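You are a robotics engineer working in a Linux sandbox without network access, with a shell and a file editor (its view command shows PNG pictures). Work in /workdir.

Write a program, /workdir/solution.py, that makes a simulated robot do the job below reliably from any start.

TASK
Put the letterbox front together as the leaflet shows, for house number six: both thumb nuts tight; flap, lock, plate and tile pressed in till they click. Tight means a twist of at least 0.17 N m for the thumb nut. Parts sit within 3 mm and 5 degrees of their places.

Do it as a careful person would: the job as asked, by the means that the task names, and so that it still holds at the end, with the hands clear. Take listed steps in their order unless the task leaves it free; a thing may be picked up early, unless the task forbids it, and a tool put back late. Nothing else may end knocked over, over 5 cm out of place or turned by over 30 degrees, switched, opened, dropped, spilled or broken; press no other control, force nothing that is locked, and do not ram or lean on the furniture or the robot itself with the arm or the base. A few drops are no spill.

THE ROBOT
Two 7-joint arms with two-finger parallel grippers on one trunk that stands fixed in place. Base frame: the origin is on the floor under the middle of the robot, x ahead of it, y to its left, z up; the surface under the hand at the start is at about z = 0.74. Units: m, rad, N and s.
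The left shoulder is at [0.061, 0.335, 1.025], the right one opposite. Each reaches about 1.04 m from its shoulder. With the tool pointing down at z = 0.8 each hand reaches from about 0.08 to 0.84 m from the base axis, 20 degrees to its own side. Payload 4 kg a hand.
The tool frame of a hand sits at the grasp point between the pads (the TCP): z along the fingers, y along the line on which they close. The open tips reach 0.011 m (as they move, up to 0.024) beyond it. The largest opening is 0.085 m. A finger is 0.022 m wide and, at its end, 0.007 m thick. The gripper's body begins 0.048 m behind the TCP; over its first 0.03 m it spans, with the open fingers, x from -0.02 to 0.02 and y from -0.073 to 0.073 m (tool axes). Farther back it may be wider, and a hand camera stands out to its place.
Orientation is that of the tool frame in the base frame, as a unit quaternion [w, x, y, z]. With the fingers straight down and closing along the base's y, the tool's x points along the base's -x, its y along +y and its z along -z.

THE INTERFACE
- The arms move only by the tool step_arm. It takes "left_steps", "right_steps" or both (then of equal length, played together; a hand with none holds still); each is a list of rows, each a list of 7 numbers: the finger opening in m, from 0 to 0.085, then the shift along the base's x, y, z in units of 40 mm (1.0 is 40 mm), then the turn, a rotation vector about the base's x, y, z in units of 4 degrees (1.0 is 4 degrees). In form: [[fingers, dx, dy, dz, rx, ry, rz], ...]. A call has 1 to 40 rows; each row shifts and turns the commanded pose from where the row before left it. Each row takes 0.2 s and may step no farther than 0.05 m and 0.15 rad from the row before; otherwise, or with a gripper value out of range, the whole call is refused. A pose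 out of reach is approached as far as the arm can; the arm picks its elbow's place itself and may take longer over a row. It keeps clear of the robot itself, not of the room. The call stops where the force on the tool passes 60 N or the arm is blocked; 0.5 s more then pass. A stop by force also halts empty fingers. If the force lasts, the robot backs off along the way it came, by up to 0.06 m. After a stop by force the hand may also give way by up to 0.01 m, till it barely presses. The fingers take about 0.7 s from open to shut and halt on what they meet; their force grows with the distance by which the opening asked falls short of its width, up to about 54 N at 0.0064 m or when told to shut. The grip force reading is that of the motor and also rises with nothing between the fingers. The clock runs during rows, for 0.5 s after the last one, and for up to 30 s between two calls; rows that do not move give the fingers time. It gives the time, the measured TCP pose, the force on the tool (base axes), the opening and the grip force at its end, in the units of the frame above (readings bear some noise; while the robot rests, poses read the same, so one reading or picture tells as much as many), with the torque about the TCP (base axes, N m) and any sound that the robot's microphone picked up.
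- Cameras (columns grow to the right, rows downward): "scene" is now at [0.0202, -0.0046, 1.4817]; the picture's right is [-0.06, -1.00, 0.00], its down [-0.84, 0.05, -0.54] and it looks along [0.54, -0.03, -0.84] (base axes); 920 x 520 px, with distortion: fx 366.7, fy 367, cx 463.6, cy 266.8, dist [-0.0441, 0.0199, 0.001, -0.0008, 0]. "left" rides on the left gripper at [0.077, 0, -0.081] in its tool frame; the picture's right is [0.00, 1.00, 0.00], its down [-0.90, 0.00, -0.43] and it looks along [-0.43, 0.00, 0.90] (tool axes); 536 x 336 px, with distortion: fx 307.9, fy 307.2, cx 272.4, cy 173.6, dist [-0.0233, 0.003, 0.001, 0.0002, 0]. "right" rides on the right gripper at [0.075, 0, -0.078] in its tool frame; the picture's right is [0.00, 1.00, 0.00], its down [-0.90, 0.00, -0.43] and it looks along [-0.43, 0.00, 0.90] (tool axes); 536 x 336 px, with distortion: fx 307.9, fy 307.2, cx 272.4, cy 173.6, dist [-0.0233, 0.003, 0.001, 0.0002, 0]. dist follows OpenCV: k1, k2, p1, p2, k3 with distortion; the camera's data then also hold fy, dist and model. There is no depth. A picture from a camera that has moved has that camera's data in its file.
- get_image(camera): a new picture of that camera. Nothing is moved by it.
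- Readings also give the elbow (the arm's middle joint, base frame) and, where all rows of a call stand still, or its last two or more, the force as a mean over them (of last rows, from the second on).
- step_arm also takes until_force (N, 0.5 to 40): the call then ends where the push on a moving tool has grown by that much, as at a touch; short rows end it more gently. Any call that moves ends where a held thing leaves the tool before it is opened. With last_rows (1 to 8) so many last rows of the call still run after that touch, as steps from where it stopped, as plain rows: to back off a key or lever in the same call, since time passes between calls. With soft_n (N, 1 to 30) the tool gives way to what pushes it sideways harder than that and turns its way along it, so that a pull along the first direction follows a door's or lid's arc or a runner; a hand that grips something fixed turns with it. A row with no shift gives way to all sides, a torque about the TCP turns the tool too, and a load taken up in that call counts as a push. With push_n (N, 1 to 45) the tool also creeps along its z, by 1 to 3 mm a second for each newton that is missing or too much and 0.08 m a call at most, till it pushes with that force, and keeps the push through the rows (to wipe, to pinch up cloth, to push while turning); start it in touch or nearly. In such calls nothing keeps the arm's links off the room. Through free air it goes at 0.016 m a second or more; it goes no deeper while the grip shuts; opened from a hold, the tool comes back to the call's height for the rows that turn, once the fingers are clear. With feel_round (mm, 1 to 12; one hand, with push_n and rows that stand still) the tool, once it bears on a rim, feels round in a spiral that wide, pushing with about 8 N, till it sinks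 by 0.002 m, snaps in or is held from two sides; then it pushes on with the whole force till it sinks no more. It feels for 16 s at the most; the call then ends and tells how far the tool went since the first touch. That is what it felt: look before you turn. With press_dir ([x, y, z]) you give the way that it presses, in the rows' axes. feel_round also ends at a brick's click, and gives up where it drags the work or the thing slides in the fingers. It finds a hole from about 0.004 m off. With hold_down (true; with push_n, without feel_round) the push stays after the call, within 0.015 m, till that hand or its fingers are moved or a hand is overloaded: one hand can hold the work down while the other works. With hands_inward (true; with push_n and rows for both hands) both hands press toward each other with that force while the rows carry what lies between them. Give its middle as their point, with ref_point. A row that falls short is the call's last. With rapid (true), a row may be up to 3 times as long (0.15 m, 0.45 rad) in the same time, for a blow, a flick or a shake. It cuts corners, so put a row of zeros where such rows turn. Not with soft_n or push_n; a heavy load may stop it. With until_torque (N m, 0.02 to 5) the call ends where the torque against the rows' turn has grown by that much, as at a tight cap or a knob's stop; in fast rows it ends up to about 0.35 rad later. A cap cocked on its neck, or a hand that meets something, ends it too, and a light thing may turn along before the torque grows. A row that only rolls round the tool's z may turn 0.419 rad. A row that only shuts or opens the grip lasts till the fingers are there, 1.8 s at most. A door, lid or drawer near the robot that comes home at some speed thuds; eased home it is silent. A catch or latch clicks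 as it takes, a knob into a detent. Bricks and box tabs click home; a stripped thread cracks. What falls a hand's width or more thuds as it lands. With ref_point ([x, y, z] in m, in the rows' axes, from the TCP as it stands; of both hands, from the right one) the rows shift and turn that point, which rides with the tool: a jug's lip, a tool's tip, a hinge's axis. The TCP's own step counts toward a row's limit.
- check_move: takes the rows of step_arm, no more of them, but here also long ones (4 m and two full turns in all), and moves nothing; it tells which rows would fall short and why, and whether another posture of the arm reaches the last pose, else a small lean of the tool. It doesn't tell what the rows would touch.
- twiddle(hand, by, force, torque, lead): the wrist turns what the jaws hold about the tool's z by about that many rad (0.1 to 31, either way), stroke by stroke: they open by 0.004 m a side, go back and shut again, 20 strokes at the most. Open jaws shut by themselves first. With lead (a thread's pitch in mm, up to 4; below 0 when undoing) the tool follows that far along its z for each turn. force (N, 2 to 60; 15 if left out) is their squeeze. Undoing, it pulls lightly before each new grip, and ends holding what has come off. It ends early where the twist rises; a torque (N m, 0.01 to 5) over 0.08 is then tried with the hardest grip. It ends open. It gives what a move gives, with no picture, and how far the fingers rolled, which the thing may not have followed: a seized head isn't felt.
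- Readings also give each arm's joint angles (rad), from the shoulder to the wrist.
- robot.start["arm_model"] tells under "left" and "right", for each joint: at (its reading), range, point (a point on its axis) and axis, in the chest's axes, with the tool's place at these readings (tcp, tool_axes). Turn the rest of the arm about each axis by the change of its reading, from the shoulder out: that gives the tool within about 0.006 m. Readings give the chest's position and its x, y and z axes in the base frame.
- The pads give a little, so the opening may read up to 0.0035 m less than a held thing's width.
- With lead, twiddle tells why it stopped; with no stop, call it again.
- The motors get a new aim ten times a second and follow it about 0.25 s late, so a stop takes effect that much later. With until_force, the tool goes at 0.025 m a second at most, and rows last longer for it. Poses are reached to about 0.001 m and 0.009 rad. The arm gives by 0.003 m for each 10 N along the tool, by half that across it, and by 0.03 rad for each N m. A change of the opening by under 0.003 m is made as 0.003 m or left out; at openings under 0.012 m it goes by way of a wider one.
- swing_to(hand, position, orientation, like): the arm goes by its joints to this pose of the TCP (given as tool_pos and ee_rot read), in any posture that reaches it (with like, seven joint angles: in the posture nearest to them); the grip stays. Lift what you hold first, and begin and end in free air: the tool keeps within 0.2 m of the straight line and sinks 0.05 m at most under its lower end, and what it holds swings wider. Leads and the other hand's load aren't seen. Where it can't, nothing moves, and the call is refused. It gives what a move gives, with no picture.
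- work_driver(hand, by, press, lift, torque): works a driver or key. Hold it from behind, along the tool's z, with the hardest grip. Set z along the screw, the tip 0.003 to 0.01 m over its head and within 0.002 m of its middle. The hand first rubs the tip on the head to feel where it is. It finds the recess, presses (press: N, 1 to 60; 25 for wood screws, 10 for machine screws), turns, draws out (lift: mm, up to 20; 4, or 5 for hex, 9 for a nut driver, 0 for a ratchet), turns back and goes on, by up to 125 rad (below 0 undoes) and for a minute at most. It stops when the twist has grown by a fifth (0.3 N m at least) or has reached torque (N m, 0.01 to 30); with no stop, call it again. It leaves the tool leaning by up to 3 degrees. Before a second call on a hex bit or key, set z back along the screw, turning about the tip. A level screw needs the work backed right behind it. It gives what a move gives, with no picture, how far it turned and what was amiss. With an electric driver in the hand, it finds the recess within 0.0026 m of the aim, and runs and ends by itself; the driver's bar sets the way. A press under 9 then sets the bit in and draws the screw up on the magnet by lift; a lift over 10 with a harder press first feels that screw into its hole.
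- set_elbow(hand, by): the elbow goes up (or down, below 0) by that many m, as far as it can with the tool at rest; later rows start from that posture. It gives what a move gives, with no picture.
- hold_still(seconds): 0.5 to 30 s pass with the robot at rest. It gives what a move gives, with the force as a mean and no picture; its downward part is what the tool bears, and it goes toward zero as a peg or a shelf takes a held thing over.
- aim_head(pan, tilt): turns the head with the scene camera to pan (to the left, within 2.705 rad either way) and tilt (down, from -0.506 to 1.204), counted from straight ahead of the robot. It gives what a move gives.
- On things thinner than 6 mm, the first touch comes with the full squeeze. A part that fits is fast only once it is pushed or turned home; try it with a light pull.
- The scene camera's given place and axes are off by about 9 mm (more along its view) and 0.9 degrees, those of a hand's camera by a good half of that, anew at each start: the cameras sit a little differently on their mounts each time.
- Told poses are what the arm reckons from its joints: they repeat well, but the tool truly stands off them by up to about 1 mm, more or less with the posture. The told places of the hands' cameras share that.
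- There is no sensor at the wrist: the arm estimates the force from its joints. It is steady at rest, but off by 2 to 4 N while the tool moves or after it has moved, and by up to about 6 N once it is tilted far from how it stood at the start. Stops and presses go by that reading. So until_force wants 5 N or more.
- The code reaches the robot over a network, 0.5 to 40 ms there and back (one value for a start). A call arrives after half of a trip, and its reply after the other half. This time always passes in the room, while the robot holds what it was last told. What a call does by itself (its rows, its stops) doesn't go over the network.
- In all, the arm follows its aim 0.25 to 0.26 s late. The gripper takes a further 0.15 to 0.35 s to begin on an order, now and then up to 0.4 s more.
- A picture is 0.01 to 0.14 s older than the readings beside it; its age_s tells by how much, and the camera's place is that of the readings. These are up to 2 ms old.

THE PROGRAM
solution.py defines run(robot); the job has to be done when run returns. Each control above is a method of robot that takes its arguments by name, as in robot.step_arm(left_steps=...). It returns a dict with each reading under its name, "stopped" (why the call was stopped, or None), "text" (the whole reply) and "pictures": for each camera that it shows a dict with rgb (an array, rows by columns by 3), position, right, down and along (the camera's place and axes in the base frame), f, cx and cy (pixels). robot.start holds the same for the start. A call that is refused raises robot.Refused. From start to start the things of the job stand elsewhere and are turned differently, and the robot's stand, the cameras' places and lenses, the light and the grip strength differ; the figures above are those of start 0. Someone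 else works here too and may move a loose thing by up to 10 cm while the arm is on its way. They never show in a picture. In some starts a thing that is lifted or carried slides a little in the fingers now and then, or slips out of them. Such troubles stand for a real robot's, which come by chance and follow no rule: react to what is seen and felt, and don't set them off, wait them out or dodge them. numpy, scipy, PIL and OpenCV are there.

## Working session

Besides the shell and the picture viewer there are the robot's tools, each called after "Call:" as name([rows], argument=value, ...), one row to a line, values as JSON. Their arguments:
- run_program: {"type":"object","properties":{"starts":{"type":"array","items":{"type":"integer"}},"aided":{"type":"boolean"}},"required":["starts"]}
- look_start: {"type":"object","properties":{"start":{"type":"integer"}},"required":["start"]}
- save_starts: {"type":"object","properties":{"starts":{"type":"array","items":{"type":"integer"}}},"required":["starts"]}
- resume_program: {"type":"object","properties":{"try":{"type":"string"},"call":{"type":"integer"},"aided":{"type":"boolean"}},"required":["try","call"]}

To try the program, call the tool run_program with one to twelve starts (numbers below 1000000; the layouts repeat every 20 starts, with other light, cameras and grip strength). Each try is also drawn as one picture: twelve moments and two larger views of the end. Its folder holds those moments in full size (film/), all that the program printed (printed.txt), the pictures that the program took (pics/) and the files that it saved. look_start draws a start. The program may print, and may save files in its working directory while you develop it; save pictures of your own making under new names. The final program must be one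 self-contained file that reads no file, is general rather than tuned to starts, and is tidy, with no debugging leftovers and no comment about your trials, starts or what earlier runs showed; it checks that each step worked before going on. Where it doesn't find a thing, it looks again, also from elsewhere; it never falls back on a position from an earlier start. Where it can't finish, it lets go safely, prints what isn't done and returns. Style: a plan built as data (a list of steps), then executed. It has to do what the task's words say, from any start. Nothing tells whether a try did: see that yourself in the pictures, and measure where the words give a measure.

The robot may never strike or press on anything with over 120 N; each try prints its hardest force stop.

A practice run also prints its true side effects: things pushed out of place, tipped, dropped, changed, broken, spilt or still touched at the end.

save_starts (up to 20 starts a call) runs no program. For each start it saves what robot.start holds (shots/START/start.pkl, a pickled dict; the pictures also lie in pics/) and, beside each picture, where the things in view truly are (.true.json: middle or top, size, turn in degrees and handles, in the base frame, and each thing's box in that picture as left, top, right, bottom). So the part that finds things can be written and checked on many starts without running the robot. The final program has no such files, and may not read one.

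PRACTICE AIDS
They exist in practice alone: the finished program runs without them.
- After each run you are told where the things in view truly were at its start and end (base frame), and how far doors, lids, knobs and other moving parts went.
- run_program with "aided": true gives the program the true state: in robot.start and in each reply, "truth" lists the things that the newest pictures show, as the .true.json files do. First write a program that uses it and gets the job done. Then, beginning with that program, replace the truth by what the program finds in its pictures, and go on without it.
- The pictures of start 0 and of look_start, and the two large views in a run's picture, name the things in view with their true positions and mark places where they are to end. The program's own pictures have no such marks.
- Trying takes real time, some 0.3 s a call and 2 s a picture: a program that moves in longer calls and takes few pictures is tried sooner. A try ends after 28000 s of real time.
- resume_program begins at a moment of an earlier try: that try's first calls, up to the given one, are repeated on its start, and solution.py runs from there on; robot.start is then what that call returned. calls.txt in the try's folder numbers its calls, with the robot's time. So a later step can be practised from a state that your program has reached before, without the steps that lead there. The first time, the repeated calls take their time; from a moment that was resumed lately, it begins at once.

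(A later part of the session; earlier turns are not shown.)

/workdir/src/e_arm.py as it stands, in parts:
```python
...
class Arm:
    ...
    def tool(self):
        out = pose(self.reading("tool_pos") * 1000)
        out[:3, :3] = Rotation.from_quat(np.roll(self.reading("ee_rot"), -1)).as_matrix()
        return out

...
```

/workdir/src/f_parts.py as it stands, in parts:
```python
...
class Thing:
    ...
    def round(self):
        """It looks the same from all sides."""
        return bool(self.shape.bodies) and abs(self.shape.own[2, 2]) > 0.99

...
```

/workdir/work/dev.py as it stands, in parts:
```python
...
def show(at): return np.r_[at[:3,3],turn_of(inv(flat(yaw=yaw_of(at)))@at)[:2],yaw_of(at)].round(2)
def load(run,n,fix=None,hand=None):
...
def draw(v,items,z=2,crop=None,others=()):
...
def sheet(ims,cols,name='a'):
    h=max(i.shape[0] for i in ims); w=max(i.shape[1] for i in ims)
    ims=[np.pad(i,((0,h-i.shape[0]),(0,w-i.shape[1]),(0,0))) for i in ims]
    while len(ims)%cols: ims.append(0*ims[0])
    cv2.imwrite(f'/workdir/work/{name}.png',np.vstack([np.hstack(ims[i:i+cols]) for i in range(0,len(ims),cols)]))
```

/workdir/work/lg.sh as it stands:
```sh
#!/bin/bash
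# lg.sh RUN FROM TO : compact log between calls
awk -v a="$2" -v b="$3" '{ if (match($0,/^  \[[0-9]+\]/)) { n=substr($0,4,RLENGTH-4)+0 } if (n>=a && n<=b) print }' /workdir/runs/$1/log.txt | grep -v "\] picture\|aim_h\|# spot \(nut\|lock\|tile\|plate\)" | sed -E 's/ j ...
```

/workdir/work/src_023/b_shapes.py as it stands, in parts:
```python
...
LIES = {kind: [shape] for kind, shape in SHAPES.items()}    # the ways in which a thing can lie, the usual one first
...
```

```bash
cd /workdir; cat src/f_parts.py src/b_shapes.py src/a_geom.py
```

```text
# ---------------------------------------------------------------- how the parts are handled

def marks(z, rings=(), paths=()):
    """Points along rings (x, y, diameter) and along paths of x-y pairs, at a height."""
    points = [ring(x, y, across, z, 48)[0][:, :2] for x, y, across in rings]
    points += [np.linspace(one, two, 20) for path in paths for one, two in zip(path, path[1:])]
    return np.insert(np.vstack(points), 2, z, axis=1)


SIX = marks(15, [(0, -7, 15.6)], [[(-8, -6), (-7, 3), (-3, 10.5), (5, 15)]])
MAIL = marks(15, [(2.1, -2.2, 7.4), (12.9, 6.1, 0)],
             [[(-18.7, -6.3), (-18.7, 6.3), (-12.6, -2.2), (-6.5, 6.3), (-6.5, -6.3)],
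              [(6.5, 1.5), (6.5, -6.3)], [(12.9, 1.5), (12.9, -6.3)], [(18.9, 6.5), (18.9, -6.3)]])
LOCK_HEAD = (0, 0, 22.5)
ANY_WAY = tuple(range(0, 360, 30))


@dataclass
class Part:
    width: float                # between the pads, which close along its y
    tips: tuple                 # where the finger tips hold it
    rim: float                  # how high over its seat it meets the rim of its hole
    sunk: float                 # it is in its hole when it stands no higher than this
    sure: float                 # a sighting of it with this merit is beyond doubt
    astray: float = -9.0        # it has missed its stud when it stands lower than this
    top: float = 0.0            # where it is pressed
    spins: tuple = (0,)         # the turns that leave it as good as the same
    rest: float = 0.0           # how high over the table it waits
    marks: np.ndarray = None    # points that tell which way round it lies
    ink: float = -1.0           # whether they are lighter or darker than the rest of it


PARTS = {
    "flap": Part(12, (0, 0, 8), rim=8, sunk=5.5, sure=0.72, top=21, spins=(0, 180)),
    "hatch": Part(12.5, (0, 42, 9.5), rim=8, sunk=2.5, sure=0.95, marks=marks(8.7, [(3, -20, k) for k in (2, 8, 14)])),
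    "panel": Part(56, (0, 0, 1.5), rim=17, sunk=10, sure=0.95, rest=12, marks=marks(8, [(3, -8, k) for k in (2, 8, 14)])),
    "nut": Part(24.5, (0, 0, 2), rim=9, sunk=7.6, sure=0.7, astray=3, spins=ANY_WAY),
    "lock": Part(22.5, (0, 0, 19), rim=16.5, sunk=13, sure=0.7, top=29, spins=ANY_WAY),
    "plate": Part(24, (0, 0, 5), rim=3.5, sunk=2.1, sure=0.8, top=15, marks=MAIL, ink=1.0),
    "tile": Part(44, (0, 0, 5), rim=3.5, sunk=2.1, sure=0.8, top=15, marks=SIX),
}


@dataclass(eq=False)
class Thing:
    """A part where it lies, or, in the hand, where it sits in the tool's frame."""
    kind: str
    at: np.ndarray
    shape: Shape = None     # the way up that it lies; upright if none is given
    askew: bool = False     # it lies on or against something else

    def __post_init__(self):
        self.shape = self.shape or SHAPES[self.kind]

    @property
    def own(self):
        return self.at @ self.shape.own

    @property
    def upright(self):
        return self.shape.own[2, 2] > 0.99

    @property
    def round(self):
        """It looks the same from all sides."""
        return bool(self.shape.bodies) and abs(self.shape.own[2, 2]) > 0.99

    @property
    def long(self):
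        return np.ptp(cloud(self.shape)[:, 0]) > 100

    @property
    def marked(self):
        """It has marks, and they face up."""
        return self.upright and PARTS[self.kind].marks is not None

    @property
    def rest(self):
        """The height of the rest on which it waits, if it does."""
        rest = PARTS[self.kind].rest
        return rest if abs(self.at[2, 3] - TABLE - rest) < 3 and not self.askew else 0.0

    def points(self, step=8.0):
        return apply(self.at, cloud(self.shape, step))

    def clearest(self, view):
        """The view, or its hues, whichever shows it better."""
        return view.hue if self.shape.bodies else view

    def likeness(self, view):
        """How well its marks show where they should, up to 1."""
        part = PARTS[self.kind]
        half_x, half_y, z = np.abs(part.marks).max(0) + (3, 3, 0)
        face = np.log(view.plane(view.tone.mean(2), self.own @ flat(z=z), half_x, half_y, 0.5) + 5)
        gaps = cKDTree(part.marks[:, :2]).query(np.stack(np.meshgrid(span(half_x, 0.5), span(half_y, 0.5)), -1))[0]
        face, ink = (unit(values - values.mean()) for values in (face.ravel(), np.exp(-(gaps.ravel() / 2.2) ** 2)))
        return part.ink * face @ ink

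    def filling(self, view):
        """How well its colour, brass or dark, fills its outline and ends there, up to 1."""
        pieces = self.shape.bodies + [np.array(list(itertools.product(*zip(*corners)))) for corners in self.shape.boxes]
        mask = np.uint8(np.max([view.mask(apply(self.own, piece)) for piece in pieces], 0))
        if mask.sum() < 50:
            return 0.0
        near = cv2.distanceTransform(1 - mask, cv2.DIST_L2, 3) < min(18, 0.4 * np.sqrt(mask.sum()))
        colour = view.hue.tone[near] @ (0, 1, -1) if self.kind == "lock" else -view.tone[near][:, 0]
        colour = np.clip(colour, *np.percentile(colour, (25, 80)))
        return unit(colour - colour.mean()) @ unit(mask[near] - mask[near].mean())

    def glimpse(self, view, radius, turn, others):
        """Where a nut on the table shows best within a radius and a turn, and its merit.

        What faces up mirrors the ceiling and the rest the table. On its side it shows its ribs, and upside down its hole.
        """
        step, half = 0.7, 19
        points = apply(self.shape.own, np.vstack(self.shape.bodies))
        roof = points[points[:, 2] > points[:, 2].max() - 4.7]
        away = np.hypot(*np.meshgrid(span(half, step), span(half, step)))
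        mask = cv2.GaussianBlur(hull_mask(roof[:, :2] / step + len(away) // 2, away.shape), (0, 0), 1.5)
        boss, hole = (away > 4) & (away < 7), away < 2
        pallor = np.float32(view.hue.tone @ (-1, 0, 1))
        pallor -= np.percentile(view.plane(pallor, self.at, radius + half, radius + half, 2), 25)
        for shape, at in others:
            pallor *= 1 - cv2.dilate(view.mask(apply(at, cloud(shape))), np.ones((9, 9)))
        best = self.at, 0.0
        for yaw in span(0 if self.round else turn, 10):
            at = self.at @ flat(yaw=yaw)
            sheen, light = (view.plane(image, at @ flat(z=z), radius + half, radius + half, step) for image, z in
                            ((np.clip(pallor, 8, 45), roof[:, 2].mean()), (view.tone.mean(2), roof[:, 2].max())))
            merits = cv2.matchTemplate(sheen, mask, cv2.TM_CCOEFF_NORMED) * ramp(under(sheen, mask), 9, 18)
            if not self.round:
                across, along = np.square(np.gradient(light))
                merits += 0.6 * (under((across - along) / (across + along + 4), mask) - 0.1)
            elif not self.upright:
                merits += np.clip(np.log(under(light, boss) / under(light, hole)) - 0.35, -0.3, 0.15)
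            _, merit, _, place = cv2.minMaxLoc(merits)
            if merit > best[1]:
                best = at @ flat(*(np.subtract(place, len(merits) // 2) * step)), merit
        return best

    def merit(self, view, share):
        """How well a view shows it, about 1 at best, given the share of its edges that fit."""
        if self.kind in ("lock", "flap"):
            return (share + self.filling(view)) / 2
        return share * (0.5 + self.likeness(view)) if self.marked else share


@dataclass
class Grip:
    at: np.ndarray      # the tool's pose in the thing's frame
    width: float
    cost: float = 0.0


def pinch(tips, width, yaw=0.0, lean=0.0):
    """The tool's pose with the finger tips at a point; leant, with their lower corners at its height."""
    tips = np.add(tips, (0, 0, 11 * abs(np.sin(np.radians(lean)))))
    return flat(*tips, yaw) @ pose(turn=(0, lean, 0)) @ flat(z=tip_reach(width)) @ DOWN


def pinches(tips, width, yaws, leans=(0,)):
    return [Grip(pinch(tips, width, yaw, lean), width, abs(lean) / 4) for yaw in yaws for lean in leans]


def grips(thing):
    """The ways to take a thing so that it can be fitted; on a rest, the pads cover all of its sides."""
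    part = PARTS[thing.kind]
    if thing.upright:
        tips = np.subtract(part.tips, (0, 0, 0.7 * thing.rest))
        return pinches(tips, part.width, *((ANY_WAY,) if thing.round else ((0, 180), (0, -8, 8, -16, 16))))
    if thing.kind == "lock" and not thing.round:
        head, back = apply(thing.shape.own, LOCK_HEAD), flat(z=tip_reach(part.width) - 4) @ DOWN
        return [Grip(flat(*head, yaw) @ pose(turn=(0, lean, 0)) @ back, part.width, cost)
                for yaw, lean, cost in ((180, 45, 0), (180, 55, 0.3), (180, 35, 0.5), (0, -30, 2))]
    return []


def handles(thing, studs=False):
    """The ways to take a thing so that it can be moved about on the table, by its studs too if it is only to slide."""
    if thing.kind == "frame":
        return pinches((0, 20, 36), PARTS["hatch"].width, (0, 180), (0, -15, 15))
    part, size = PARTS[thing.kind], np.ptp(cloud(thing.shape), axis=0)
    if thing.long:
        aside = 20 if thing.kind == "flap" else 40
        holds = [(np.add(part.tips, (x, 0, 0)), part.width, (0, 180), abs(x) / 10) for x in (0, -aside, aside)]
        holds += [((x, y, low + 2), across, ANY_WAY, 2) for x, y, across, low, _ in thing.shape.posts if studs]
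        return [replace(grip, cost=grip.cost + cost) for tips, width, yaws, cost in holds
                for grip in pinches(tips, width, yaws, (0, -15, 15, -30, 30))]
    if thing.kind == "nut" and thing.askew:
        return [replace(grip, at=grip.at @ flat(aside), cost=grip.cost + abs(aside) / 4)
                for grip in pinches(part.tips, part.width + 2, ANY_WAY, (0, -15, 15)) for aside in (0, -4, 4)]
    x, _, z = apply(thing.shape.own, LOCK_HEAD) if thing.kind == "lock" else (0, 0, size[2] / 2)
    if thing.shape.bodies:
        widths = dict.fromkeys(ANY_WAY if thing.round else (0, 180), part.width)
    else:
        widths = {0: size[1], 90: size[0], 180: size[1], 270: size[0]}
    return [grip for yaw, width in widths.items() for lean in (0, -15, 15, -30, 30, -45, 45, -60, 60)
            for grip in pinches((x, 0, max(2.0, z - 3 - 11 * abs(np.sin(np.radians(lean))))), width, (yaw,), (lean,))]


def rested(shape, at, ground):
    """The pose in which a thing that is let down at a place comes to rest on the table and the `ground` points."""
    half = np.abs(cloud(shape)[:, :2]).max(0)
    under = apply(inv(at), ground)
    under = under[(np.abs(under[:, :2]) < half).all(1)]
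    if not len(under):
        return at
    under = np.vstack([under, [(i * half[0], j * half[1], 0) for i in (-1, 1) for j in (-1, 1)]])
    x, y, height = linprog([0, 0, 1], -np.c_[under[:, :2], np.ones(len(under))], -under[:, 2], bounds=(None, None)).x
    return at @ pose((0, 0, height), unit(np.array([y, -x, 0])) * np.degrees(np.arctan(np.hypot(x, y))))


def lumps(view, at, radius):
    """Yields the poses, shifted from `at` by up to a radius, that are most like a nut's, any way up, and their merits."""
    half = 19
    image = np.dstack([view.hue.tone, 40 * np.log(view.tone.mean(2) + 10)])
    image = view.plane(image, raised(at, 11), radius + half, radius + half, 1)
    x, y = np.meshgrid(span(half, 1), span(half, 1))
    away, merits = np.hypot(x, y), 0
    for heading in range(0, 360, 20):
        sector = np.abs(wrap(np.degrees(np.arctan2(y, x)) - heading)) < 15
        inner, outer = (sector & (away > low) & (away < low + 2.5) for low in (10, 14))
        contrast = norm(cv2.filter2D(image, -1, inner / inner.sum() - outer / outer.sum()), axis=2)[half:-half, half:-half]
        merits += np.sqrt(contrast / (contrast + 8)) / 18
    for row, column in np.argwhere((merits == cv2.dilate(merits, np.ones((15, 15)))) & (merits > 0.65)):
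        yield at @ flat(column - radius, row - radius), merits[row, column] ** 2


def keyway(view, lock):
    """By how much the keyway of an upright lock is turned from the y of a pose, and how dark it is."""
    face = np.log(view.plane(view.tone, lock @ flat(z=PARTS["lock"].top), 14, 14, 0.25) + 5).astype(np.float32)
    light, brass = face.mean(2), ramp(face[..., 1] - face[..., 2], 0.1, 0.3)
    depths = np.zeros(180)
    for yaw in range(180):
        left, slot, right = (average(light, [box(x, 0, 1.3, 8, 0, 0)], yaw, 0.25) for x in (-2.4, 0, 2.4))
        depth = (np.minimum(left, right) - slot) * average(brass, fence(4, 10, 0, 2), yaw, 0.25)
        depths[yaw] = depth[24:-24, 24:-24].max()
    weights = np.maximum(depths - 0.75 * depths.max(), 0)
    return np.degrees(np.angle(weights @ np.exp(2j * np.radians(range(180))))) / 2, depths.max()


def hand_balls(opening):
    """The hand and the wrist as balls in the tool's frame: x, y, z, radius."""
    tip, inner = tip_reach(opening), opening / 2
    pairs = [(6, inner + 4, tip - 6, 6), (-6, inner + 4, tip - 6, 6), (0, inner + 8, tip - 22, 12),
             (0, inner + 16, tip - 48, 20), (0, inner + 5, -65, 24), (70, 22, -88, 24), (52, 22, -150, 30)]
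    return np.array([(x, side * y, z, radius) for x, y, z, radius in pairs for side in (-1, 1)]
                    + [(0, 0, z, 46) for z in range(-110, -330, -40)], float)


# ---------------------------------------------------------------- the shapes of the parts

def line(start, end, step=4.0):
    """Points along an edge, each with the edge's direction."""
    start, end = np.array(start, float), np.array(end, float)
    length = norm(end - start)
    along = np.linspace(1.5, length - 1.5, max(2, int(length / step)))
    way = (end - start) / length
    return np.hstack([start + along[:, None] * way, np.tile(way, (len(along), 1))])


def rect(x, y, length, width, z, step=4.0):
    corners = [(x + i * length / 2, y + j * width / 2, z) for i, j in ((-1, -1), (1, -1), (1, 1), (-1, 1))]
    return [line(corners[i - 1], corners[i], step) for i in range(4)]


def ring(x, y, across, z, count=24):
    angle = np.arange(count) * 2 * np.pi / count
    cos, sin, nil = np.cos(angle), np.sin(angle), np.zeros(count)
    return [np.c_[x + across / 2 * cos, y + across / 2 * sin, z + nil, -sin, cos, nil]]


def box(x, y, length, width, low, high):
    return [(x - length / 2, y - width / 2, low), (x + length / 2, y + width / 2, high)]


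def turned(*profile):
    """Points all over a convex body that is round about z; `profile` lists diameters with their heights."""
    return np.vstack([ring(0, 0, across, z, 48)[0][:, :3] for across, z in profile])


def block_edges(length, width, height, step):
    uprights = [line((i * length / 2, j * width / 2, 0), (i * length / 2, j * width / 2, height), step)
                for i in (-1, 1) for j in (-1, 1)]
    return rect(0, 0, length, width, height, step) + rect(0, 0, length, width, 0, step) + uprights


@dataclass(eq=False)
class Shape:
    """A thing in its own frame: x along it, y up the leaflet's picture, z = 0 at its underside."""
    edges: list = field(default_factory=list)
    bodies: list = field(default_factory=list)  # convex bodies that show only their outline
    boxes: list = field(default_factory=list)
    posts: list = field(default_factory=list)   # upright cylinders: x, y, diameter, low, high
    faint: list = field(default_factory=list)   # edges that only disturb their neighbours
    own: np.ndarray = field(default_factory=flat)   # how that frame stands on the ground, if the thing is not upright


def cloud(shape, step=8.0):
    """Points all through a shape."""
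    boxes = shape.boxes + [box(x, y, across, across, low, high) for x, y, across, low, high in shape.posts]
    grids = [np.stack(np.meshgrid(*(np.linspace(a, b, int((b - a) / step) + 2) for a, b in zip(low, high))), -1)
             for low, high in boxes]
    return apply(shape.own, np.vstack([grid.reshape(-1, 3) for grid in grids] + [body[::4] for body in shape.bodies]))


def turned_over(shape, turn):
    """A shape as it lies on the ground when it is turned so far from upright."""
    points = cloud(replace(shape, own=pose(turn=turn)))
    low, high = points.min(0), points.max(0)
    return replace(shape, own=pose(-np.r_[(low + high)[:2] / 2, low[2]], turn))


STUDS = [(-86, -12, 5, 8, 26), (86, -12, 5, 8, 26)]
SHAPES = {
    "frame": Shape(
        edges=rect(0, 0, 250, 182, 34) + rect(0, -22, 215.6, 103.6, 34) + rect(0, 58, 215.6, 31.6, 34),
        faint=rect(0, 0, 250, 182, 0) + rect(0, -22, 215.6, 103.6, 26) + rect(0, 58, 215.6, 31.6, 26)
        + rect(0, -22, 200, 88, 26) + rect(0, 58, 200, 16, 26),
        boxes=[box(0, -82.4, 250, 17.2, 0, 34), box(0, 36, 250, 12.4, 0, 34), box(0, 82.4, 250, 17.2, 0, 34),
               box(-116.4, 0, 17.2, 182, 0, 34), box(116.4, 0, 17.2, 182, 0, 34)]),
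    "flap": Shape(
        edges=rect(0, 0, 214, 30, 7, 3) + rect(0, 0, 68.5, 12, 21, 2),
        faint=rect(0, 0, 214, 30, 0) + rect(0, 0, 70, 12, 7),
        boxes=[box(0, 0, 214, 30, 0, 7), box(0, 0, 68.5, 12, 7, 21)]),
    "hatch": Shape(
        edges=rect(0, 0, 214.6, 102.4, 8.7, 3) + ring(3, -20, 17, 8.7),
        faint=rect(0, 0, 214, 102, 0) + rect(0, 42, 208, 12, 23),
        boxes=[box(0, 0, 214, 102, 0, 8.7), box(0, 42, 208, 12, 8, 23)],
        posts=STUDS),
    "panel": Shape(
        edges=rect(0, 0, 201.4, 55.4, 8) + ring(3, -8, 18.7, 8) + ring(-86, 0, 7.2, 8, 12) + ring(86, 0, 7.2, 8, 12)
        + rect(-41, 8, 50.8, 24.8, 8, 3) + rect(46, 0, 34.8, 44.8, 8, 3),
        faint=rect(0, 0, 202, 56, 0),
        boxes=[box(0, 0, 201.4, 55.4, 0, 8)]),
    "rest": Shape(boxes=[box(-66, 0, 12, 72, 0, 12), box(0, 0, 120, 12, 0, 12), box(66, 0, 12, 72, 0, 12)]),
    "nut": Shape(bodies=[turned((24.3, 17.5), (21, 18.7), (12, 20))], posts=[(0, 0, 24, 0, 17)]),
    "lock": Shape(bodies=[turned((22.5, 16.5), (22.5, 27.3), (21.5, 28.5), (19, 29)),
                          turned((11, 0), (14.5, 0.8), (16, 2.5), (16, 16.5))]),
    "plate": Shape(edges=block_edges(50, 24, 15, 2), boxes=[box(0, 0, 50, 24, 0, 15)]),
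    "tile": Shape(edges=block_edges(34, 44, 15, 2), boxes=[box(0, 0, 34, 44, 0, 15)]),
}
LIES = {kind: [shape] for kind, shape in SHAPES.items()}    # the ways in which a thing can lie, the usual one first
LIES["lock"] = [turned_over(SHAPES["lock"], (0, -77, 0)), SHAPES["lock"], turned_over(SHAPES["lock"], (0, 180, 0))]
LIES["nut"] += [turned_over(Shape(bodies=[turned((16, 0), (16, 4)),
                                          turned((24.3, 4.5), (24.3, 17.3), (21, 18.6), (12, 20))]), (0, 90, 0)),
                turned_over(Shape(bodies=[turned((16, 0), (24.3, 4.5))], posts=[(0, 0, 24, 5, 20)]), (0, 180, 0))]
for block in ("plate", "tile"):
    LIES[block] += [turned_over(SHAPES[block], turn) for turn in ((90, 0, 0), (0, 90, 0), (0, 180, 0))]


def tip_reach(width):
    """How far the finger tips stand beyond the TCP at an opening."""
    return np.sqrt(57.15 ** 2 - (width / 2 - 4.9) ** 2) - 32.9


def finger_shape(width):
    tip, inner = tip_reach(width), width / 2
    boxes = []
    for side in (-1, 1):
        boxes += [box(0, side * (inner + 3.7), 24, 9, tip - 40, tip + 1),
                  box(0, side * (inner + 9), 20, 16, tip - 45, tip - 5),
                  box(0, side * (inner + 18), 40, 44, -70, tip - 34)]
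    return Shape(edges=[], boxes=boxes)
import copy
import itertools
from contextlib import suppress
from dataclasses import dataclass, field, replace
from functools import cached_property

import cv2
import numpy as np
from numpy.linalg import inv, norm
from scipy.optimize import linprog
from scipy.spatial import cKDTree
from scipy.spatial.transform import Rotation

TABLE = 740.0
HANDS = ("left", "right")


# ---------------------------------------------------------------- poses

def pose(shift=(0, 0, 0), turn=(0, 0, 0)):
    """A 4 x 4 pose from a shift and a rotation vector."""
    out = np.eye(4)
    out[:3, :3] = cv2.Rodrigues(np.radians(np.asarray(turn, float)))[0]
    out[:3, 3] = shift
    return out


def flat(x=0.0, y=0.0, z=0.0, yaw=0.0):
    return pose((x, y, z), (0, 0, yaw))


def raised(at, height):
    return flat(z=height) @ at


def apply(at, points):
    return np.asarray(points, float) @ at[:3, :3].T + at[:3, 3]


def turn_of(at):
    return np.degrees(Rotation.from_matrix(at[:3, :3]).as_rotvec())


def yaw_of(at):
    """The heading of a pose, read from its y axis so that a lean about y leaves it alone."""
    return np.degrees(np.arctan2(-at[0, 1], at[1, 1]))


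def tilt_of(at):
    return np.degrees(np.arccos(np.clip(at[2, 2], -1, 1)))


def apart(one, two):
    """The distance and the angle between two poses."""
    return norm(one[:3, 3] - two[:3, 3]), norm(turn_of(one @ inv(two)))


def wrap(angle, period=360.0):
    return (angle + period / 2) % period - period / 2


def unit(vectors):
    return vectors / np.maximum(norm(vectors, axis=-1, keepdims=True), 1e-9)


def span(half, step):
    return np.arange(-int(half / step), int(half / step) + 1) * float(step)


DOWN = pose(turn=(0, 180, 0))


def lean_of(tool):
    """The rotation vector that takes a tool from pointing straight down to where it points."""
    return unit(np.cross((0, 0, -1), tool[:3, 2])) * tilt_of(tool @ DOWN)


def twist_of(tool):
    """The heading that a tool has once its lean is taken back."""
    return yaw_of(pose(turn=-lean_of(tool)) @ tool)
```

```bash
cd /workdir; cat work/dev.py; cat work/dbg.py; cat work/t45.py; cat work/ed.py; ls runs/024_start70 | tr '\n' ' '
```

```text
import sys,pickle,glob,os
def note(*a): pass
for f in sorted(glob.glob('/workdir/src/[a-x]_*.py')): exec(compile(open(f).read(),f,'exec'))
np.set_printoptions(suppress=True,precision=2,linewidth=200)
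def show(at): return np.r_[at[:3,3],turn_of(inv(flat(yaw=yaw_of(at)))@at)[:2],yaw_of(at)].round(2)
def load(run,n,fix=None,hand=None):
    if isinstance(n,int): n='p%03d'%n
    d=pickle.load(open(glob.glob(f'/workdir/runs/{run}*/{n}.pkl')[0],'rb'))
    if fix is None: fix=d.get('fix')
    v=View(d['pic'],np.eye(4) if fix is None else fix); v.last=d['last']; v.truth=d.get('truth'); v.state=d.get('state')
    hand=hand or d.get('hand'); v.hand=hand
    if hand in HANDS:
        q=v.last[hand+'_ee_rot']; T=np.eye(4); T[:3,:3]=Rotation.from_quat(q[1:]+q[:1]).as_matrix(); T[:3,3]=np.array(v.last[hand+'_tool_pos'])*1000
        v.tool=T; v.fingers=[(finger_shape(v.last[hand+'_width']*1000),T)]
    return v
def draw(v,items,z=2,crop=None,others=()):
    im=cv2.resize((255*(np.clip(v.rgb[:,:,::-1],0,255)/255.)**.7).astype(np.uint8),None,fx=z,fy=z,interpolation=cv2.INTER_CUBIC)
    for k,(s,at) in enumerate(items):
        s=SHAPES[s] if isinstance(s,str) else s
        P=outline(v,s,at,others)
        for p in v.project(apply(at,P[:,:3])): cv2.circle(im,tuple(int(k) for k in np.round((p+.5)*z-.5)),1,[(0,0,255),(0,255,0),(255,0,0),(0,255,255)][k%4],-1)
    if crop is not None:
        c,r=crop; u=np.round(v.project(np.array(c,float))*z).astype(int); R=int(r*z)
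        im=np.pad(im,((R,R),(R,R),(0,0)))[max(u[1],0):max(u[1],0)+2*R,max(u[0],0):max(u[0],0)+2*R]
    return im
def sheet(ims,cols,name='a'):
    h=max(i.shape[0] for i in ims); w=max(i.shape[1] for i in ims)
    ims=[np.pad(i,((0,h-i.shape[0]),(0,w-i.shape[1]),(0,0))) for i in ims]
    while len(ims)%cols: ims.append(0*ims[0])
    cv2.imwrite(f'/workdir/work/{name}.png',np.vstack([np.hstack(ims[i:i+cols]) for i in range(0,len(ims),cols)]))


# ---- debug layer
import pickle, time
np.set_printoptions(suppress=True,precision=2,linewidth=220)
def show(at): return np.r_[at[:3,3],turn_of(inv(flat(yaw=yaw_of(at)))@at)[:2],yaw_of(at)].round(2)
def showt(at): return show(at@inv(DOWN))
_log=open('log.txt','w')
def _fmt(x):
    if isinstance(x,np.ndarray) and x.shape==(4,4): x=show(x)
    if isinstance(x,np.ndarray): return '['+' '.join(f'{v:.1f}' for v in x.ravel())+']'
    return f'{x:.2f}' if isinstance(x,(float,np.floating)) else str(x)
def note(*a):
    s=' '.join(_fmt(x) for x in a); print('#',s,file=_log,flush=True)
    if a[0] in ('FAILED',): print(f'[{Link.n}]',s[:400 if 'BUG' in s else 90])
def _th(t): return (t.kind,t.at,LIES[t.kind].index(t.shape),t.askew)
def trace(e):
    import traceback
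    return '' if isinstance(e,Failed) else 'BUG '+' '.join(traceback.format_exception(e)[-3:]).replace('\n',' ')
_call=Link.call
KNOWN=('time_s','left_','right_','chest','head pan','stops so far','left joints allow','right joints allow')
Link.n=0
def _dbg_call(self,control,**a):
    Link.n+=1
    try: r=_call(self,control,**a)
    except Failed as e: print(f'  [{Link.n}] REFUSED',e,file=_log,flush=True); raise
    if control=='get_image':
        pic=dict(r['pictures'][a['camera']]); arm=[x for x in Link.job.arms if x.name==a['camera']]
        pickle.dump(dict(pic=pic,last={k:v for k,v in self.readings.items() if k not in('pictures','truth')},truth=r.get('truth'),hand=a['camera'],fix=arm[0].fix if arm else None,
            state=dict(frame=Link.job.frame,fitted={k:(t.kind,t.at) for k,t in Link.job.fitted.items()},loose=[_th(t) for t in Link.job.loose],load=_th(arm[0].load) if arm and arm[0].load else None,wanted=Link.job.wanted and _th(Link.job.wanted),bias=Link.job.bias)),open(f'p{Link.n:03d}.pkl','wb'))
        print(f'  [{Link.n}] picture',a['camera'],file=_log,flush=True)
    elif control=='check_move':
        if 'fall short' in r['text']: print(f'  [{Link.n}] check',r['text'][:200].replace('\n',' '),file=_log,flush=True)
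    else:
        h=a.get('hand') or ('left' if 'left_steps' in a else 'right')
        q=r[h+'_ee_rot']; T=pose(np.array(r[h+'_tool_pos'])*1000); T[:3,:3]=Rotation.from_quat(np.roll(q,-1)).as_matrix()
        extra=[l[:130] for l in r['text'].split('\n') if not l.startswith(KNOWN)]
        print(f'  [{Link.n}] {r["time_s"]} {control[:5]} {h[0]}',{k:v for k,v in a.items() if not k.endswith('_steps') and k not in('hand','position','orientation','like')} or '',_fmt(showt(T)),'F',r[h+'_ft_force'],'w',round(r[h+'_width']*1000,1),'j',_fmt(np.array(r[h+'_joint angles'])),extra or '',file=_log,flush=True)
    return r
Link.call=_dbg_call
_init=Bench.__init__
def _dbg_init(self,robot): _init(self,robot); Link.job=self
Bench.__init__=_dbg_init
exec(open('/workdir/work/dev.py').read())
ims=[]
for a in sys.argv[1:]:
    r,n=a.split('/'); v=load(r,int(n)); st=v.state
    items=[('frame',st['frame'])]
    if st['load']: items.append((LIES[st['load'][0]][st['load'][2]],v.tool@st['load'][1]))
    im=draw(v,items,z=1.5); cv2.putText(im,a,(2,14),0,.5,(255,255,255),1); ims.append(im)
    print(a,[(x['name'],np.round(np.array(x['centre'])*1000).tolist(),x['yaw'],x['tilt']) for x in v.truth if x['name'] in ('letterbox frame',) or st['load'] and st['load'][0] in x['name']], show(items[-1][1]), show(st['frame']))
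sheet(ims,2)
def _p(f): return '/workdir/'+(f if '/' in f else 'src/'+f+'.py')
def sub(f,a,b,n=1):
    f=_p(f); s=open(f).read(); assert s.count(a)>=1,(f,a); assert n==0 or s.count(a)==n,(f,a,s.count(a)); open(f,'w').write(s.replace(a,b))
def between(f,a,b,new):
    f=_p(f); s=open(f).read(); i=s.index(a); j=len(s) if b is None else s.index(b,i); open(f,'w').write(s[:i]+new+s[j:])
calls.txt film film.png log.txt p006.pkl p008.pkl p010.pkl p012.pkl p014.pkl p018.pkl p020.pkl p022.pkl p024.pkl p027.pkl p030.pkl p033.pkl p040.pkl p043.pkl p045.pkl p050.pkl p064.pkl p068.pkl p071.pkl p074.pkl p081.pkl p084.pkl p086.pkl p091.pkl p097.pkl p101.pkl p104.pkl p107.pkl p113.pkl p116.pkl p118.pkl p122.pkl p127.pkl p131.pkl p134.pkl p137.pkl p144.pkl p147.pkl p149.pkl p154.pkl p163.pkl p167.pkl p170.pkl p173.pkl p180.pkl p183.pkl p185.pkl p189.pkl p198.pkl p201.pkl p205.pkl p208.pkl p211.pkl p216.pkl p219.pkl p231.pkl p234.pkl p237.pkl p240.pkl p243.pkl p246.pkl p251.pkl p254.pkl p266.pkl p269.pkl p272.pkl p275.pkl p278.pkl p281.pkl p285.pkl p294.pkl p297.pkl p300.pkl p303.pkl p306.pkl p309.pkl p315.pkl p318.pkl p321.pkl p324.pkl p327.pkl p330.pkl p336.pkl p339.pkl p342.pkl p345.pkl p348.pkl p351.pkl p357.pkl p360.pkl p363.pkl p366.pkl p369.pkl p372.pkl p378.pkl p381.pkl p384.pkl p387.pkl p390.pkl p393.pkl p399.pkl p402.pkl p405.pkl p408.pkl p411.pkl p414.pkl p420.pkl p423.pkl p426.pkl p429.pkl p432.pkl p435.pkl p441.pkl p444.pkl p447.pkl p450.pkl p453.pkl p456.pkl p462.pkl p465.pkl p468.pkl p471.pkl p474.pkl p477.pkl pics printed.txt solution.py 
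```

```bash
cd /workdir; bash work/lg.sh 024_start70 190 335 190 | head -150
```

```text
[190] 529.5 r {'push_n': 12, 'feel_round': 3, 'press_dir': [0, 0, -1]} [450.0 -117.5 814.3 1.0 -1.1 172.7] F [-0.7, -1.8, 2.0] w 24.8 ['the right tool went since the first touch: [0.0025, 0.
# felt 5.42 [-7.2 1.6 5.4 0.1 1.6 119.0]
[191] 593.4 twidd r {'by': 20.0, 'force': 20, 'torque': 0.28, 'lead': 1.0} [443.4 -117.5 812.3 -0.4 1.2 -7.5] F [-0.1, -0.6, 1.9] w 37.1 ['fingers rolled: 15.708', 'strokes: 6']
# twiddled ['fingers rolled: 15.708'] 29.30
[192] 654.3 twidd r {'by': 20.0, 'force': 20, 'torque': 0.28, 'lead': 1.0} [444.3 -117.9 809.8 -0.5 1.1 -8.0] F [-0.4, 0.0, 2.0] w 36.0 ['fingers rolled: 12.566', 'strokes: 5']
# twiddled ['fingers rolled: 12.566'] 26.80
[193] 719.1 twidd r {'by': 20.0, 'force': 20, 'torque': 0.28, 'lead': 1.0} [443.8 -118.0 808.3 0.3 -0.8 149.4] F [0.6, -0.7, 1.2] w 36.0 ['fingers rolled: 9.652', 'strokes: 6', 'stopped: the
# twiddled ['fingers rolled: 9.652', 'stopped: the twist at the wrist rose to the torque asked for'] 25.30
[194] 719.8 r  [443.8 -118.1 808.3 0.3 -0.8 149.4] F [0.6, -0.8, 1.4] w 36.0 
[195] 721.2 r  [443.9 -118.0 853.3 0.3 -0.8 149.5] F [1.5, -1.7, -0.6] w 36.0 
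# chose right 1.22 [(-61, 488, 53)]
[197] 724.1 r  [475.1 -146.6 893.0 0.1 -0.1 143.6] F [-1.7, 0.1, 2.1] w 85.3 
# base [488.0 -43.6 739.9 0.0 0.0 -95.9] 1.00
# confirm right nut [0.2 0.4 0.0 -0.0 0.0 -0.0] 0.65 0.49 0.00 None
# chose right 1.44 [(-67, 571, 66)]
[200] 726.7 r  [515.9 -63.5 930.0 0.1 -0.1 144.1] F [-1.6, -1.0, 0.4] w 85.3 
# frame [488.2 -43.7 740.0 0.0 0.0 -95.9] 0.85
# reseat [0.6 1.2 1.2 0.4 -0.3 0.5] 0.92
# panel in frame [0.2 -34.0 35.0 0.0 0.0 0.2]
# STEP lock
[202] 731.9 r  [299.9 -480.7 1079.8 -0.2 0.2 89.8] F [0.1, -0.1, 0.5] w 85.3 
[203] 735.5 swing r  [299.7 -480.3 1079.9 -0.3 0.3 89.8] F [-1.4, -1.9, 1.8] w 85.3 
# chose right 1.50 [(-79, 339, 36)]
[207] 739.9 r  [365.0 -313.2 864.6 -0.1 0.1 105.1] F [-1.0, -0.5, 0.8] w 85.3 
# sight lock [351.6 -286.6 740.0 0.0 -0.0 -113.6] 0.83 24
# direct 5.24 False 0
# chose right 5.24 [(-126, 471, 68), (-126, 472, 65), (46, 624, 89), (46, 618, 84)]
[210] 745.1 r  [361.0 -267.1 794.6 -0.1 45.0 66.3] F [0.4, -2.3, 1.3] w 36.0 
# sight lock [348.1 -281.3 740.0 0.0 0.0 -113.4] 0.77 8
[212] 746.2 r  [356.9 -261.8 788.1 -0.0 45.0 66.4] F [-1.2, -1.7, 1.5] w 36.0 
[213] 748.5 r UF [356.6 -262.3 767.0 0.1 44.7 66.8] F [-0.4, -0.3, 0.8] w 36.0 
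[214] 749.5 r  [356.5 -262.0 766.2 0.1 44.9 66.8] F [-0.6, -2.5, 0.1] w 36.0 
[215] 750.8 r  [356.5 -262.0 766.2 0.1 44.9 66.8] F [-0.6, -2.4, 0.1] w 22.7 
# gripped lock [348.0 -280.9 740.0 -0.0 -0.0 -113.2] 0.30 offset [-1.3 0.2 0.1 0.1 -0.1 0.0]
[217] 752.0 r  [356.9 -261.6 796.4 0.1 44.9 66.8] F [-0.9, -1.4, 0.0] w 22.7 
[218] 759.8 r  [445.7 -32.0 863.2 0.2 -32.1 -95.9] F [-2.8, -2.1, 2.1] w 22.7 
# base [488.7 -42.1 739.8 -0.0 0.0 -96.6] 0.39
# FAILED lock the frame is not where it was 
[220] 760.7 r  [445.8 -32.0 863.2 0.2 -32.1 -95.9] F [-2.7, -2.1, 2.0] w 22.7 
[221] 761.9 r  [445.9 -31.9 892.4 0.2 -32.1 -95.9] F [-1.5, -1.3, -0.2] w 22.7 
[222] 769.3 r  [357.1 -261.0 795.5 0.4 44.9 67.1] F [0.8, 0.9, 2.2] w 22.7 
[223] 772.5 r UF [356.2 -262.6 766.4 0.1 44.6 67.0] F [-1.7, -0.5, 2.6] w 22.7 ["stopped in row 13 (right hand): touch
[224] 773.4 r  [356.2 -262.6 766.3 0.1 44.6 67.0] F [-1.7, -0.8, 2.1] w 31.3 
[225] 774.7 r  [356.0 -262.7 812.0 0.1 44.6 67.0] F [-1.0, -1.5, 0.3] w 31.3 
[226] 775.9 r  [356.3 -262.4 811.1 0.1 44.6 67.0] F [-0.5, -1.3, 0.8] w 41.0 
[227] 777.0 r  [356.0 -262.5 871.3 -0.1 44.6 67.1] F [-0.6, -1.0, 0.2] w 41.0 
[228] 780.5 r  [300.3 -480.8 1079.7 0.1 0.2 90.1] F [-0.4, 0.1, 0.9] w 41.0 
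[229] 784.2 swing r  [299.8 -479.9 1080.4 -0.0 0.3 90.0] F [-0.8, -1.6, 3.2] w 41.0 
# spot frame [493.0 -33.0 740.0 0.0 0.0 -95.0] 0.92
# chose right 2.06 [(-67, 576, 66)]
[233] 794.5 r  [516.9 -54.2 929.6 -0.1 -0.1 145.1] F [0.9, -1.4, 0.1] w 85.3 
# frame [488.3 -43.8 739.8 0.0 -0.0 -95.9] 0.86
# chose right 1.43 [(-67, 572, 66)]
[236] 798.6 r  [517.4 -64.0 930.7 -0.0 -0.2 144.1] F [-0.3, -0.2, 1.0] w 85.3 
# frame [488.2 -44.0 739.9 0.0 -0.0 -95.9] 0.87
# reseat [0.1 0.7 1.3 0.4 -0.2 0.1] 0.95
# panel in frame [0.2 -34.0 35.0 0.0 0.0 0.1]
# chose right 0.90 [(-63, 355, 44)]
[239] 802.8 r  [364.1 -320.4 899.9 0.3 0.0 120.0] F [-0.8, 0.5, 0.5] w 85.3 
# recognise lock 0 [349.9 -285.9 740.0 -0.0 -0.0 -115.2] False 0.82 [347.3 -289.8 740.0 0.0 0.0 45.0] 2
# chose right 0.86 [(-59, 339, 34)]
[242] 807.7 r  [370.0 -314.5 854.5 -0.0 0.3 124.6] F [0.8, -0.8, 3.0] w 85.3 
# recognise lock 0 [350.2 -286.0 740.0 -0.0 -0.0 -114.9] False 0.82 [349.9 -285.9 740.0 -0.0 -0.0 -115.2] 1
# direct 5.28 False 0
# chose right 5.28 [(-128, 473, 69), (-128, 474, 65), (46, 624, 89), (46, 618, 84)]
[245] 814.6 r  [359.0 -266.9 794.5 0.1 44.9 65.5] F [0.2, -1.4, 2.0] w 36.4 
# sight lock [344.3 -279.9 740.0 -0.0 0.0 -115.1] 0.70 8
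[247] 815.7 r  [353.1 -260.9 788.5 0.0 44.8 64.7] F [-1.6, -1.4, 0.9] w 36.4 
[248] 818.0 r UF [353.6 -261.1 766.7 0.0 44.8 64.7] F [0.2, -0.7, 1.2] w 36.4 
[249] 819.0 r  [353.4 -260.5 765.7 -0.3 45.3 64.7] F [-0.1, -1.7, 1.9] w 36.4 
[250] 820.3 r  [353.5 -260.5 765.8 -0.3 45.3 64.7] F [0.0, -1.9, 2.2] w 23.0 
# gripped lock [344.8 -279.5 740.0 -0.0 -0.0 -115.3] 0.21 offset [-1.5 0.3 0.6 -0.2 0.3 0.0]
[252] 821.5 r  [352.9 -260.5 795.8 -0.3 45.3 64.7] F [0.1, -0.2, -2.4] w 23.0 
[253] 829.5 r  [448.8 -33.4 863.4 -0.1 -31.6 -95.7] F [-2.5, -3.4, 1.2] w 23.0 
# base [488.2 -41.8 739.9 -0.0 0.0 -96.7] 0.35
# FAILED lock the frame is not where it was 
[255] 830.4 r  [448.8 -33.4 863.4 -0.1 -31.6 -95.7] F [-2.4, -3.3, 1.2] w 23.0 
[256] 831.5 r  [448.5 -33.5 893.6 -0.1 -31.6 -95.7] F [-2.2, -0.8, 0.3] w 23.0 
[257] 839.2 r  [353.2 -260.4 795.1 -0.2 45.2 65.0] F [-1.6, -1.0, 0.0] w 22.7 
[258] 842.3 r UF [353.4 -260.6 765.0 -0.2 45.2 64.5] F [-2.5, -1.2, 4.7] w 22.7 ["stopped in row 13 (right hand): touch
[259] 843.4 r  [353.4 -260.6 765.0 -0.2 45.2 64.5] F [-2.6, -1.0, 4.1] w 31.3 
[260] 844.8 r  [353.4 -260.8 810.2 -0.2 45.2 64.5] F [0.0, -2.9, -0.1] w 31.3 
[261] 845.9 r  [353.3 -260.8 810.1 -0.2 45.2 64.5] F [0.1, -3.0, -0.2] w 41.0 
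[262] 847.0 r  [353.5 -260.7 870.4 -0.3 45.1 64.5] F [0.9, -2.1, 0.0] w 41.0 
[263] 850.6 r  [300.2 -480.0 1079.8 0.0 0.2 90.3] F [0.7, 0.0, 0.6] w 41.0 
[264] 854.2 swing r  [299.9 -480.1 1079.6 -0.1 0.1 89.8] F [-1.0, -0.8, 2.1] w 41.0 
# spot frame [493.0 -33.0 740.0 0.0 0.0 -95.0] 0.92
# chose right 2.05 [(-66, 572, 66)]
[268] 864.6 r  [517.8 -62.6 930.2 0.0 -0.1 145.3] F [-1.5, -0.9, 0.8] w 85.3 
# frame [488.0 -43.8 740.1 0.0 0.0 -95.9] 0.85
# chose right 1.43 [(-67, 571, 66)]
[271] 869.0 r  [515.9 -64.1 930.3 0.1 -0.1 144.0] F [0.2, -0.3, 0.8] w 85.3 
# frame [488.1 -44.0 739.9 0.0 -0.0 -95.9] 0.85
# reseat [0.1 0.5 1.1 0.3 -0.2 0.1] 0.94
# panel in frame [0.1 -34.0 35.0 0.0 0.0 0.1]
# chose right 0.90 [(-64, 358, 44)]
[274] 873.1 r  [367.4 -314.9 899.5 0.1 -0.1 119.9] F [0.4, -2.4, -0.2] w 85.3 
# recognise lock 0 [344.7 -283.6 740.0 0.0 -0.0 -114.5] False 0.83 [350.0 -283.8 740.0 0.0 0.0 45.0] 2
# chose right 0.85 [(-59, 335, 34)]
[277] 878.2 r  [364.6 -311.9 854.6 -0.3 0.1 125.2] F [0.4, -0.2, 0.9] w 85.3 
# recognise lock 0 [345.4 -283.8 740.0 -0.0 -0.0 -114.2] False 0.84 [344.7 -283.6 740.0 0.0 -0.0 -114.5] 1
# direct 5.17 False 0
# chose right 5.17 [(-128, 468, 68), (-128, 470, 65), (46, 624, 89), (46, 618, 84)]
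[280] 885.2 r  [355.2 -264.8 794.7 0.3 45.2 65.9] F [-1.8, -1.7, 1.1] w 37.1 
# sight lock [339.3 -277.8 740.0 -0.0 0.0 -115.6] 0.69 8
[282] 886.3 r  [348.4 -258.3 788.5 -0.1 45.0 64.4] F [-0.2, -0.8, 1.0] w 37.1 
[283] 888.6 r UF [348.7 -258.3 765.9 -0.0 45.0 64.4] F [-1.3, -0.1, 2.6] w 37.1 
[284] 890.0 r  [348.8 -258.3 766.0 -0.1 45.0 64.4] F [-1.1, -0.3, 3.1] w 22.3 
# gripped lock [339.3 -277.6 740.0 0.0 -0.0 -115.5] 0.23 offset [-0.3 0.3 0.1 -0.1 0.0 0.0]
[286] 891.2 r  [348.9 -258.5 795.6 0.3 45.0 64.5] F [0.0, 0.8, -0.4] w 22.3 
[287] 893.7 r  [361.5 -229.8 843.6 15.1 40.3 84.0] F [-1.4, -0.6, 0.8] w 0.0 ['stopped in row 8 (right hand): the held thing left the tool; the commanded pose is now the measured one']
# FAILED lock the right hand did not get there: stopped in row 8 (right hand): the held thing left the tool; the commanded pose is now the measured one 
[288] 894.4 r  [361.5 -229.8 843.6 15.2 40.3 83.8] F [-1.3, -0.6, 0.2] w 0.0 
[289] 895.5 r  [361.5 -229.8 843.6 15.2 40.3 83.8] F [-1.1, -0.5, 0.1] w 10.1 
[290] 896.7 r  [361.9 -229.5 904.0 15.1 40.2 83.8] F [-0.6, -1.8, 0.7] w 10.1 
[291] 900.1 r  [299.6 -480.1 1080.5 -0.2 0.0 90.2] F [-1.3, -0.3, 1.7] w 10.1 
[292] 903.0 swing r  [299.8 -479.8 1079.6 -0.0 0.0 90.2] F [-0.4, -0.5, -0.2] w 10.1 
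# spot frame [493.0 -33.0 740.0 0.0 0.0 -95.0] 0.90
# chose right 2.05 [(-66, 572, 66)]
[296] 913.4 r  [517.3 -64.7 930.1 0.1 -0.2 144.8] F [-2.0, -2.2, 1.4] w 85.3 
# frame [488.3 -44.0 740.1 0.0 0.0 -95.9] 0.87
# chose right 1.43 [(-67, 571, 66)]
[299] 917.8 r  [517.2 -64.8 930.1 -0.3 0.3 144.4] F [0.9, -3.0, 1.4] w 85.3 
# frame [488.2 -43.9 739.9 0.0 -0.0 -95.9] 0.86
# reseat [0.1 0.6 1.2 0.4 -0.2 0.1] 0.93
# panel in frame [0.2 -34.0 35.0 0.0 0.0 0.1]
# chose right 0.99 [(-79, 381, 45)]
[302] 921.5 r  [376.2 -226.6 900.0 0.5 0.1 119.7] F [-0.7, -0.3, 1.8] w 85.3 
# recognise lock 0 [360.3 -203.6 740.0 -0.0 0.0 79.4] False 0.88 [359.3 -197.0 740.0 0.0 0.0 80.0] 2
# chose right 0.91 [(-88, 354, 35)]
[305] 926.8 r  [371.7 -236.4 854.6 0.0 -0.2 109.5] F [0.3, -0.8, 2.0] w 85.3 
# recognise lock 0 [359.2 -203.2 740.0 0.0 0.0 81.4] False 0.87 [360.3 -203.6 740.0 -0.0 0.0 79.4] 1
# direct 4.21 False 0
# chose right 4.21 [(61, 298, 19), (61, 305, 15), (46, 588, 77), (46, 580, 71)]
[308] 936.4 r  [357.0 -226.1 792.4 -0.2 54.9 -98.8] F [2.8, 1.4, -0.9] w 37.1 
# sight lock [362.6 -202.0 740.0 0.0 0.0 81.9] 0.25 8
# FAILED lock the lock is not where it was 
[310] 937.5 r  [357.1 -226.1 792.4 -0.2 54.9 -98.3] F [1.9, 0.1, -0.9] w 47.2 
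[311] 938.6 r  [356.6 -226.0 852.0 -0.2 55.0 -98.4] F [2.9, -0.1, -2.3] w 47.2 
[312] 946.1 r  [298.6 -481.5 1081.7 0.0 0.2 90.2] F [0.1, -0.9, 0.6] w 47.2 
[313] 951.0 swing r  [300.5 -479.8 1079.5 0.2 0.1 90.0] F [-0.5, -1.9, 0.7] w 47.2 
# spot frame [493.0 -33.0 740.0 0.0 0.0 -95.0] 0.91
# chose right 2.05 [(-66, 572, 66)]
[317] 961.0 r  [515.6 -64.4 930.0 -0.2 0.0 145.1] F [0.5, -2.3, 1.7] w 85.3 
# frame [488.1 -43.8 739.8 0.0 -0.0 -95.9] 0.85
# chose right 1.43 [(-67, 571, 66)]
[320] 965.4 r  [516.7 -64.4 929.9 -0.2 0.0 144.1] F [-0.4, -0.8, 1.2] w 85.3 
# frame [488.2 -43.9 739.9 0.0 0.0 -95.9] 0.86
# reseat [0.0 0.6 1.2 0.3 -0.3 0.1] 0.93
# panel in frame [0.2 -34.0 35.0 0.0 0.0 0.1]
```

```bash
cd /workdir; cat > work/t47.py <<'E'
exec(open('/workdir/work/dev.py').read())
ims=[]
for a in sys.argv[1:]:
    r,n=a.split('/'); v=load(r,int(n)); st=v.state
    items=[('frame',st['frame'])]
    if st['load']: items.append((LIES[st['load'][0]][st['load'][2]],v.tool@st['load'][1]))
    elif st['wanted']: items.append((LIES[st['wanted'][0]][st['wanted'][2]],st['wanted'][1]))
    im=draw(v,items,z=1.5); cv2.putText(im,a,(2,14),0,.5,(255,255,255),1); ims.append(im)
    print(a,[(x['name'],np.round(np.array(x['centre'])*1000).tolist(),x['yaw'],x['tilt']) for x in v.truth or [] if x['name'] in ('letterbox frame',) or st['wanted'] and st['wanted'][0] in x['name']], show(items[-1][1]), show(st['frame']))
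sheet(ims,2)
E
python3 work/t47.py 024_start70/219 024_start70/216 024_start70/309 024_start70/211
```

```text
024_start70/219 [('letterbox frame', [486.0, -35.0, 757.0], -96.0, 0), ('lock barrel', [445.0, -43.0, 843.0], 62.0, 1)] [443.94 -52.76 837.08  -0.19  76.98  84.  ] [488.2  -43.72 740.     0.     0.   -95.92]
024_start70/216 [('letterbox frame', [486.0, -35.0, 757.0], -96.0, 0), ('lock barrel', [350.0, -277.0, 751.0], -175.0, 77), ('sprig block', [560.0, 490.0, 760.0], -90.0, 0)] [ 348.1  -281.3   740.02    0.      0.   -113.42] [488.2  -43.72 740.     0.     0.   -95.92]
024_start70/309 [('letterbox frame', [486.0, -35.0, 757.0], -96.0, 0), ('lock barrel', [362.0, -194.0, 751.0], 179.0, 77), ('sprig block', [560.0, 490.0, 760.0], -90.0, 0)] [ 359.22 -203.24  739.99    0.      0.     81.39] [488.22 -43.88 740.     0.     0.   -95.9 ]
024_start70/211 [('letterbox frame', [486.0, -35.0, 757.0], -96.0, 0), ('lock barrel', [355.0, -280.0, 751.0], -114.0, 77), ('sprig block', [560.0, 490.0, 760.0], -90.0, 0)] [ 351.55 -286.61  740.      0.     -0.   -113.58] [488.2  -43.72 740.     0.     0.   -95.92]
```

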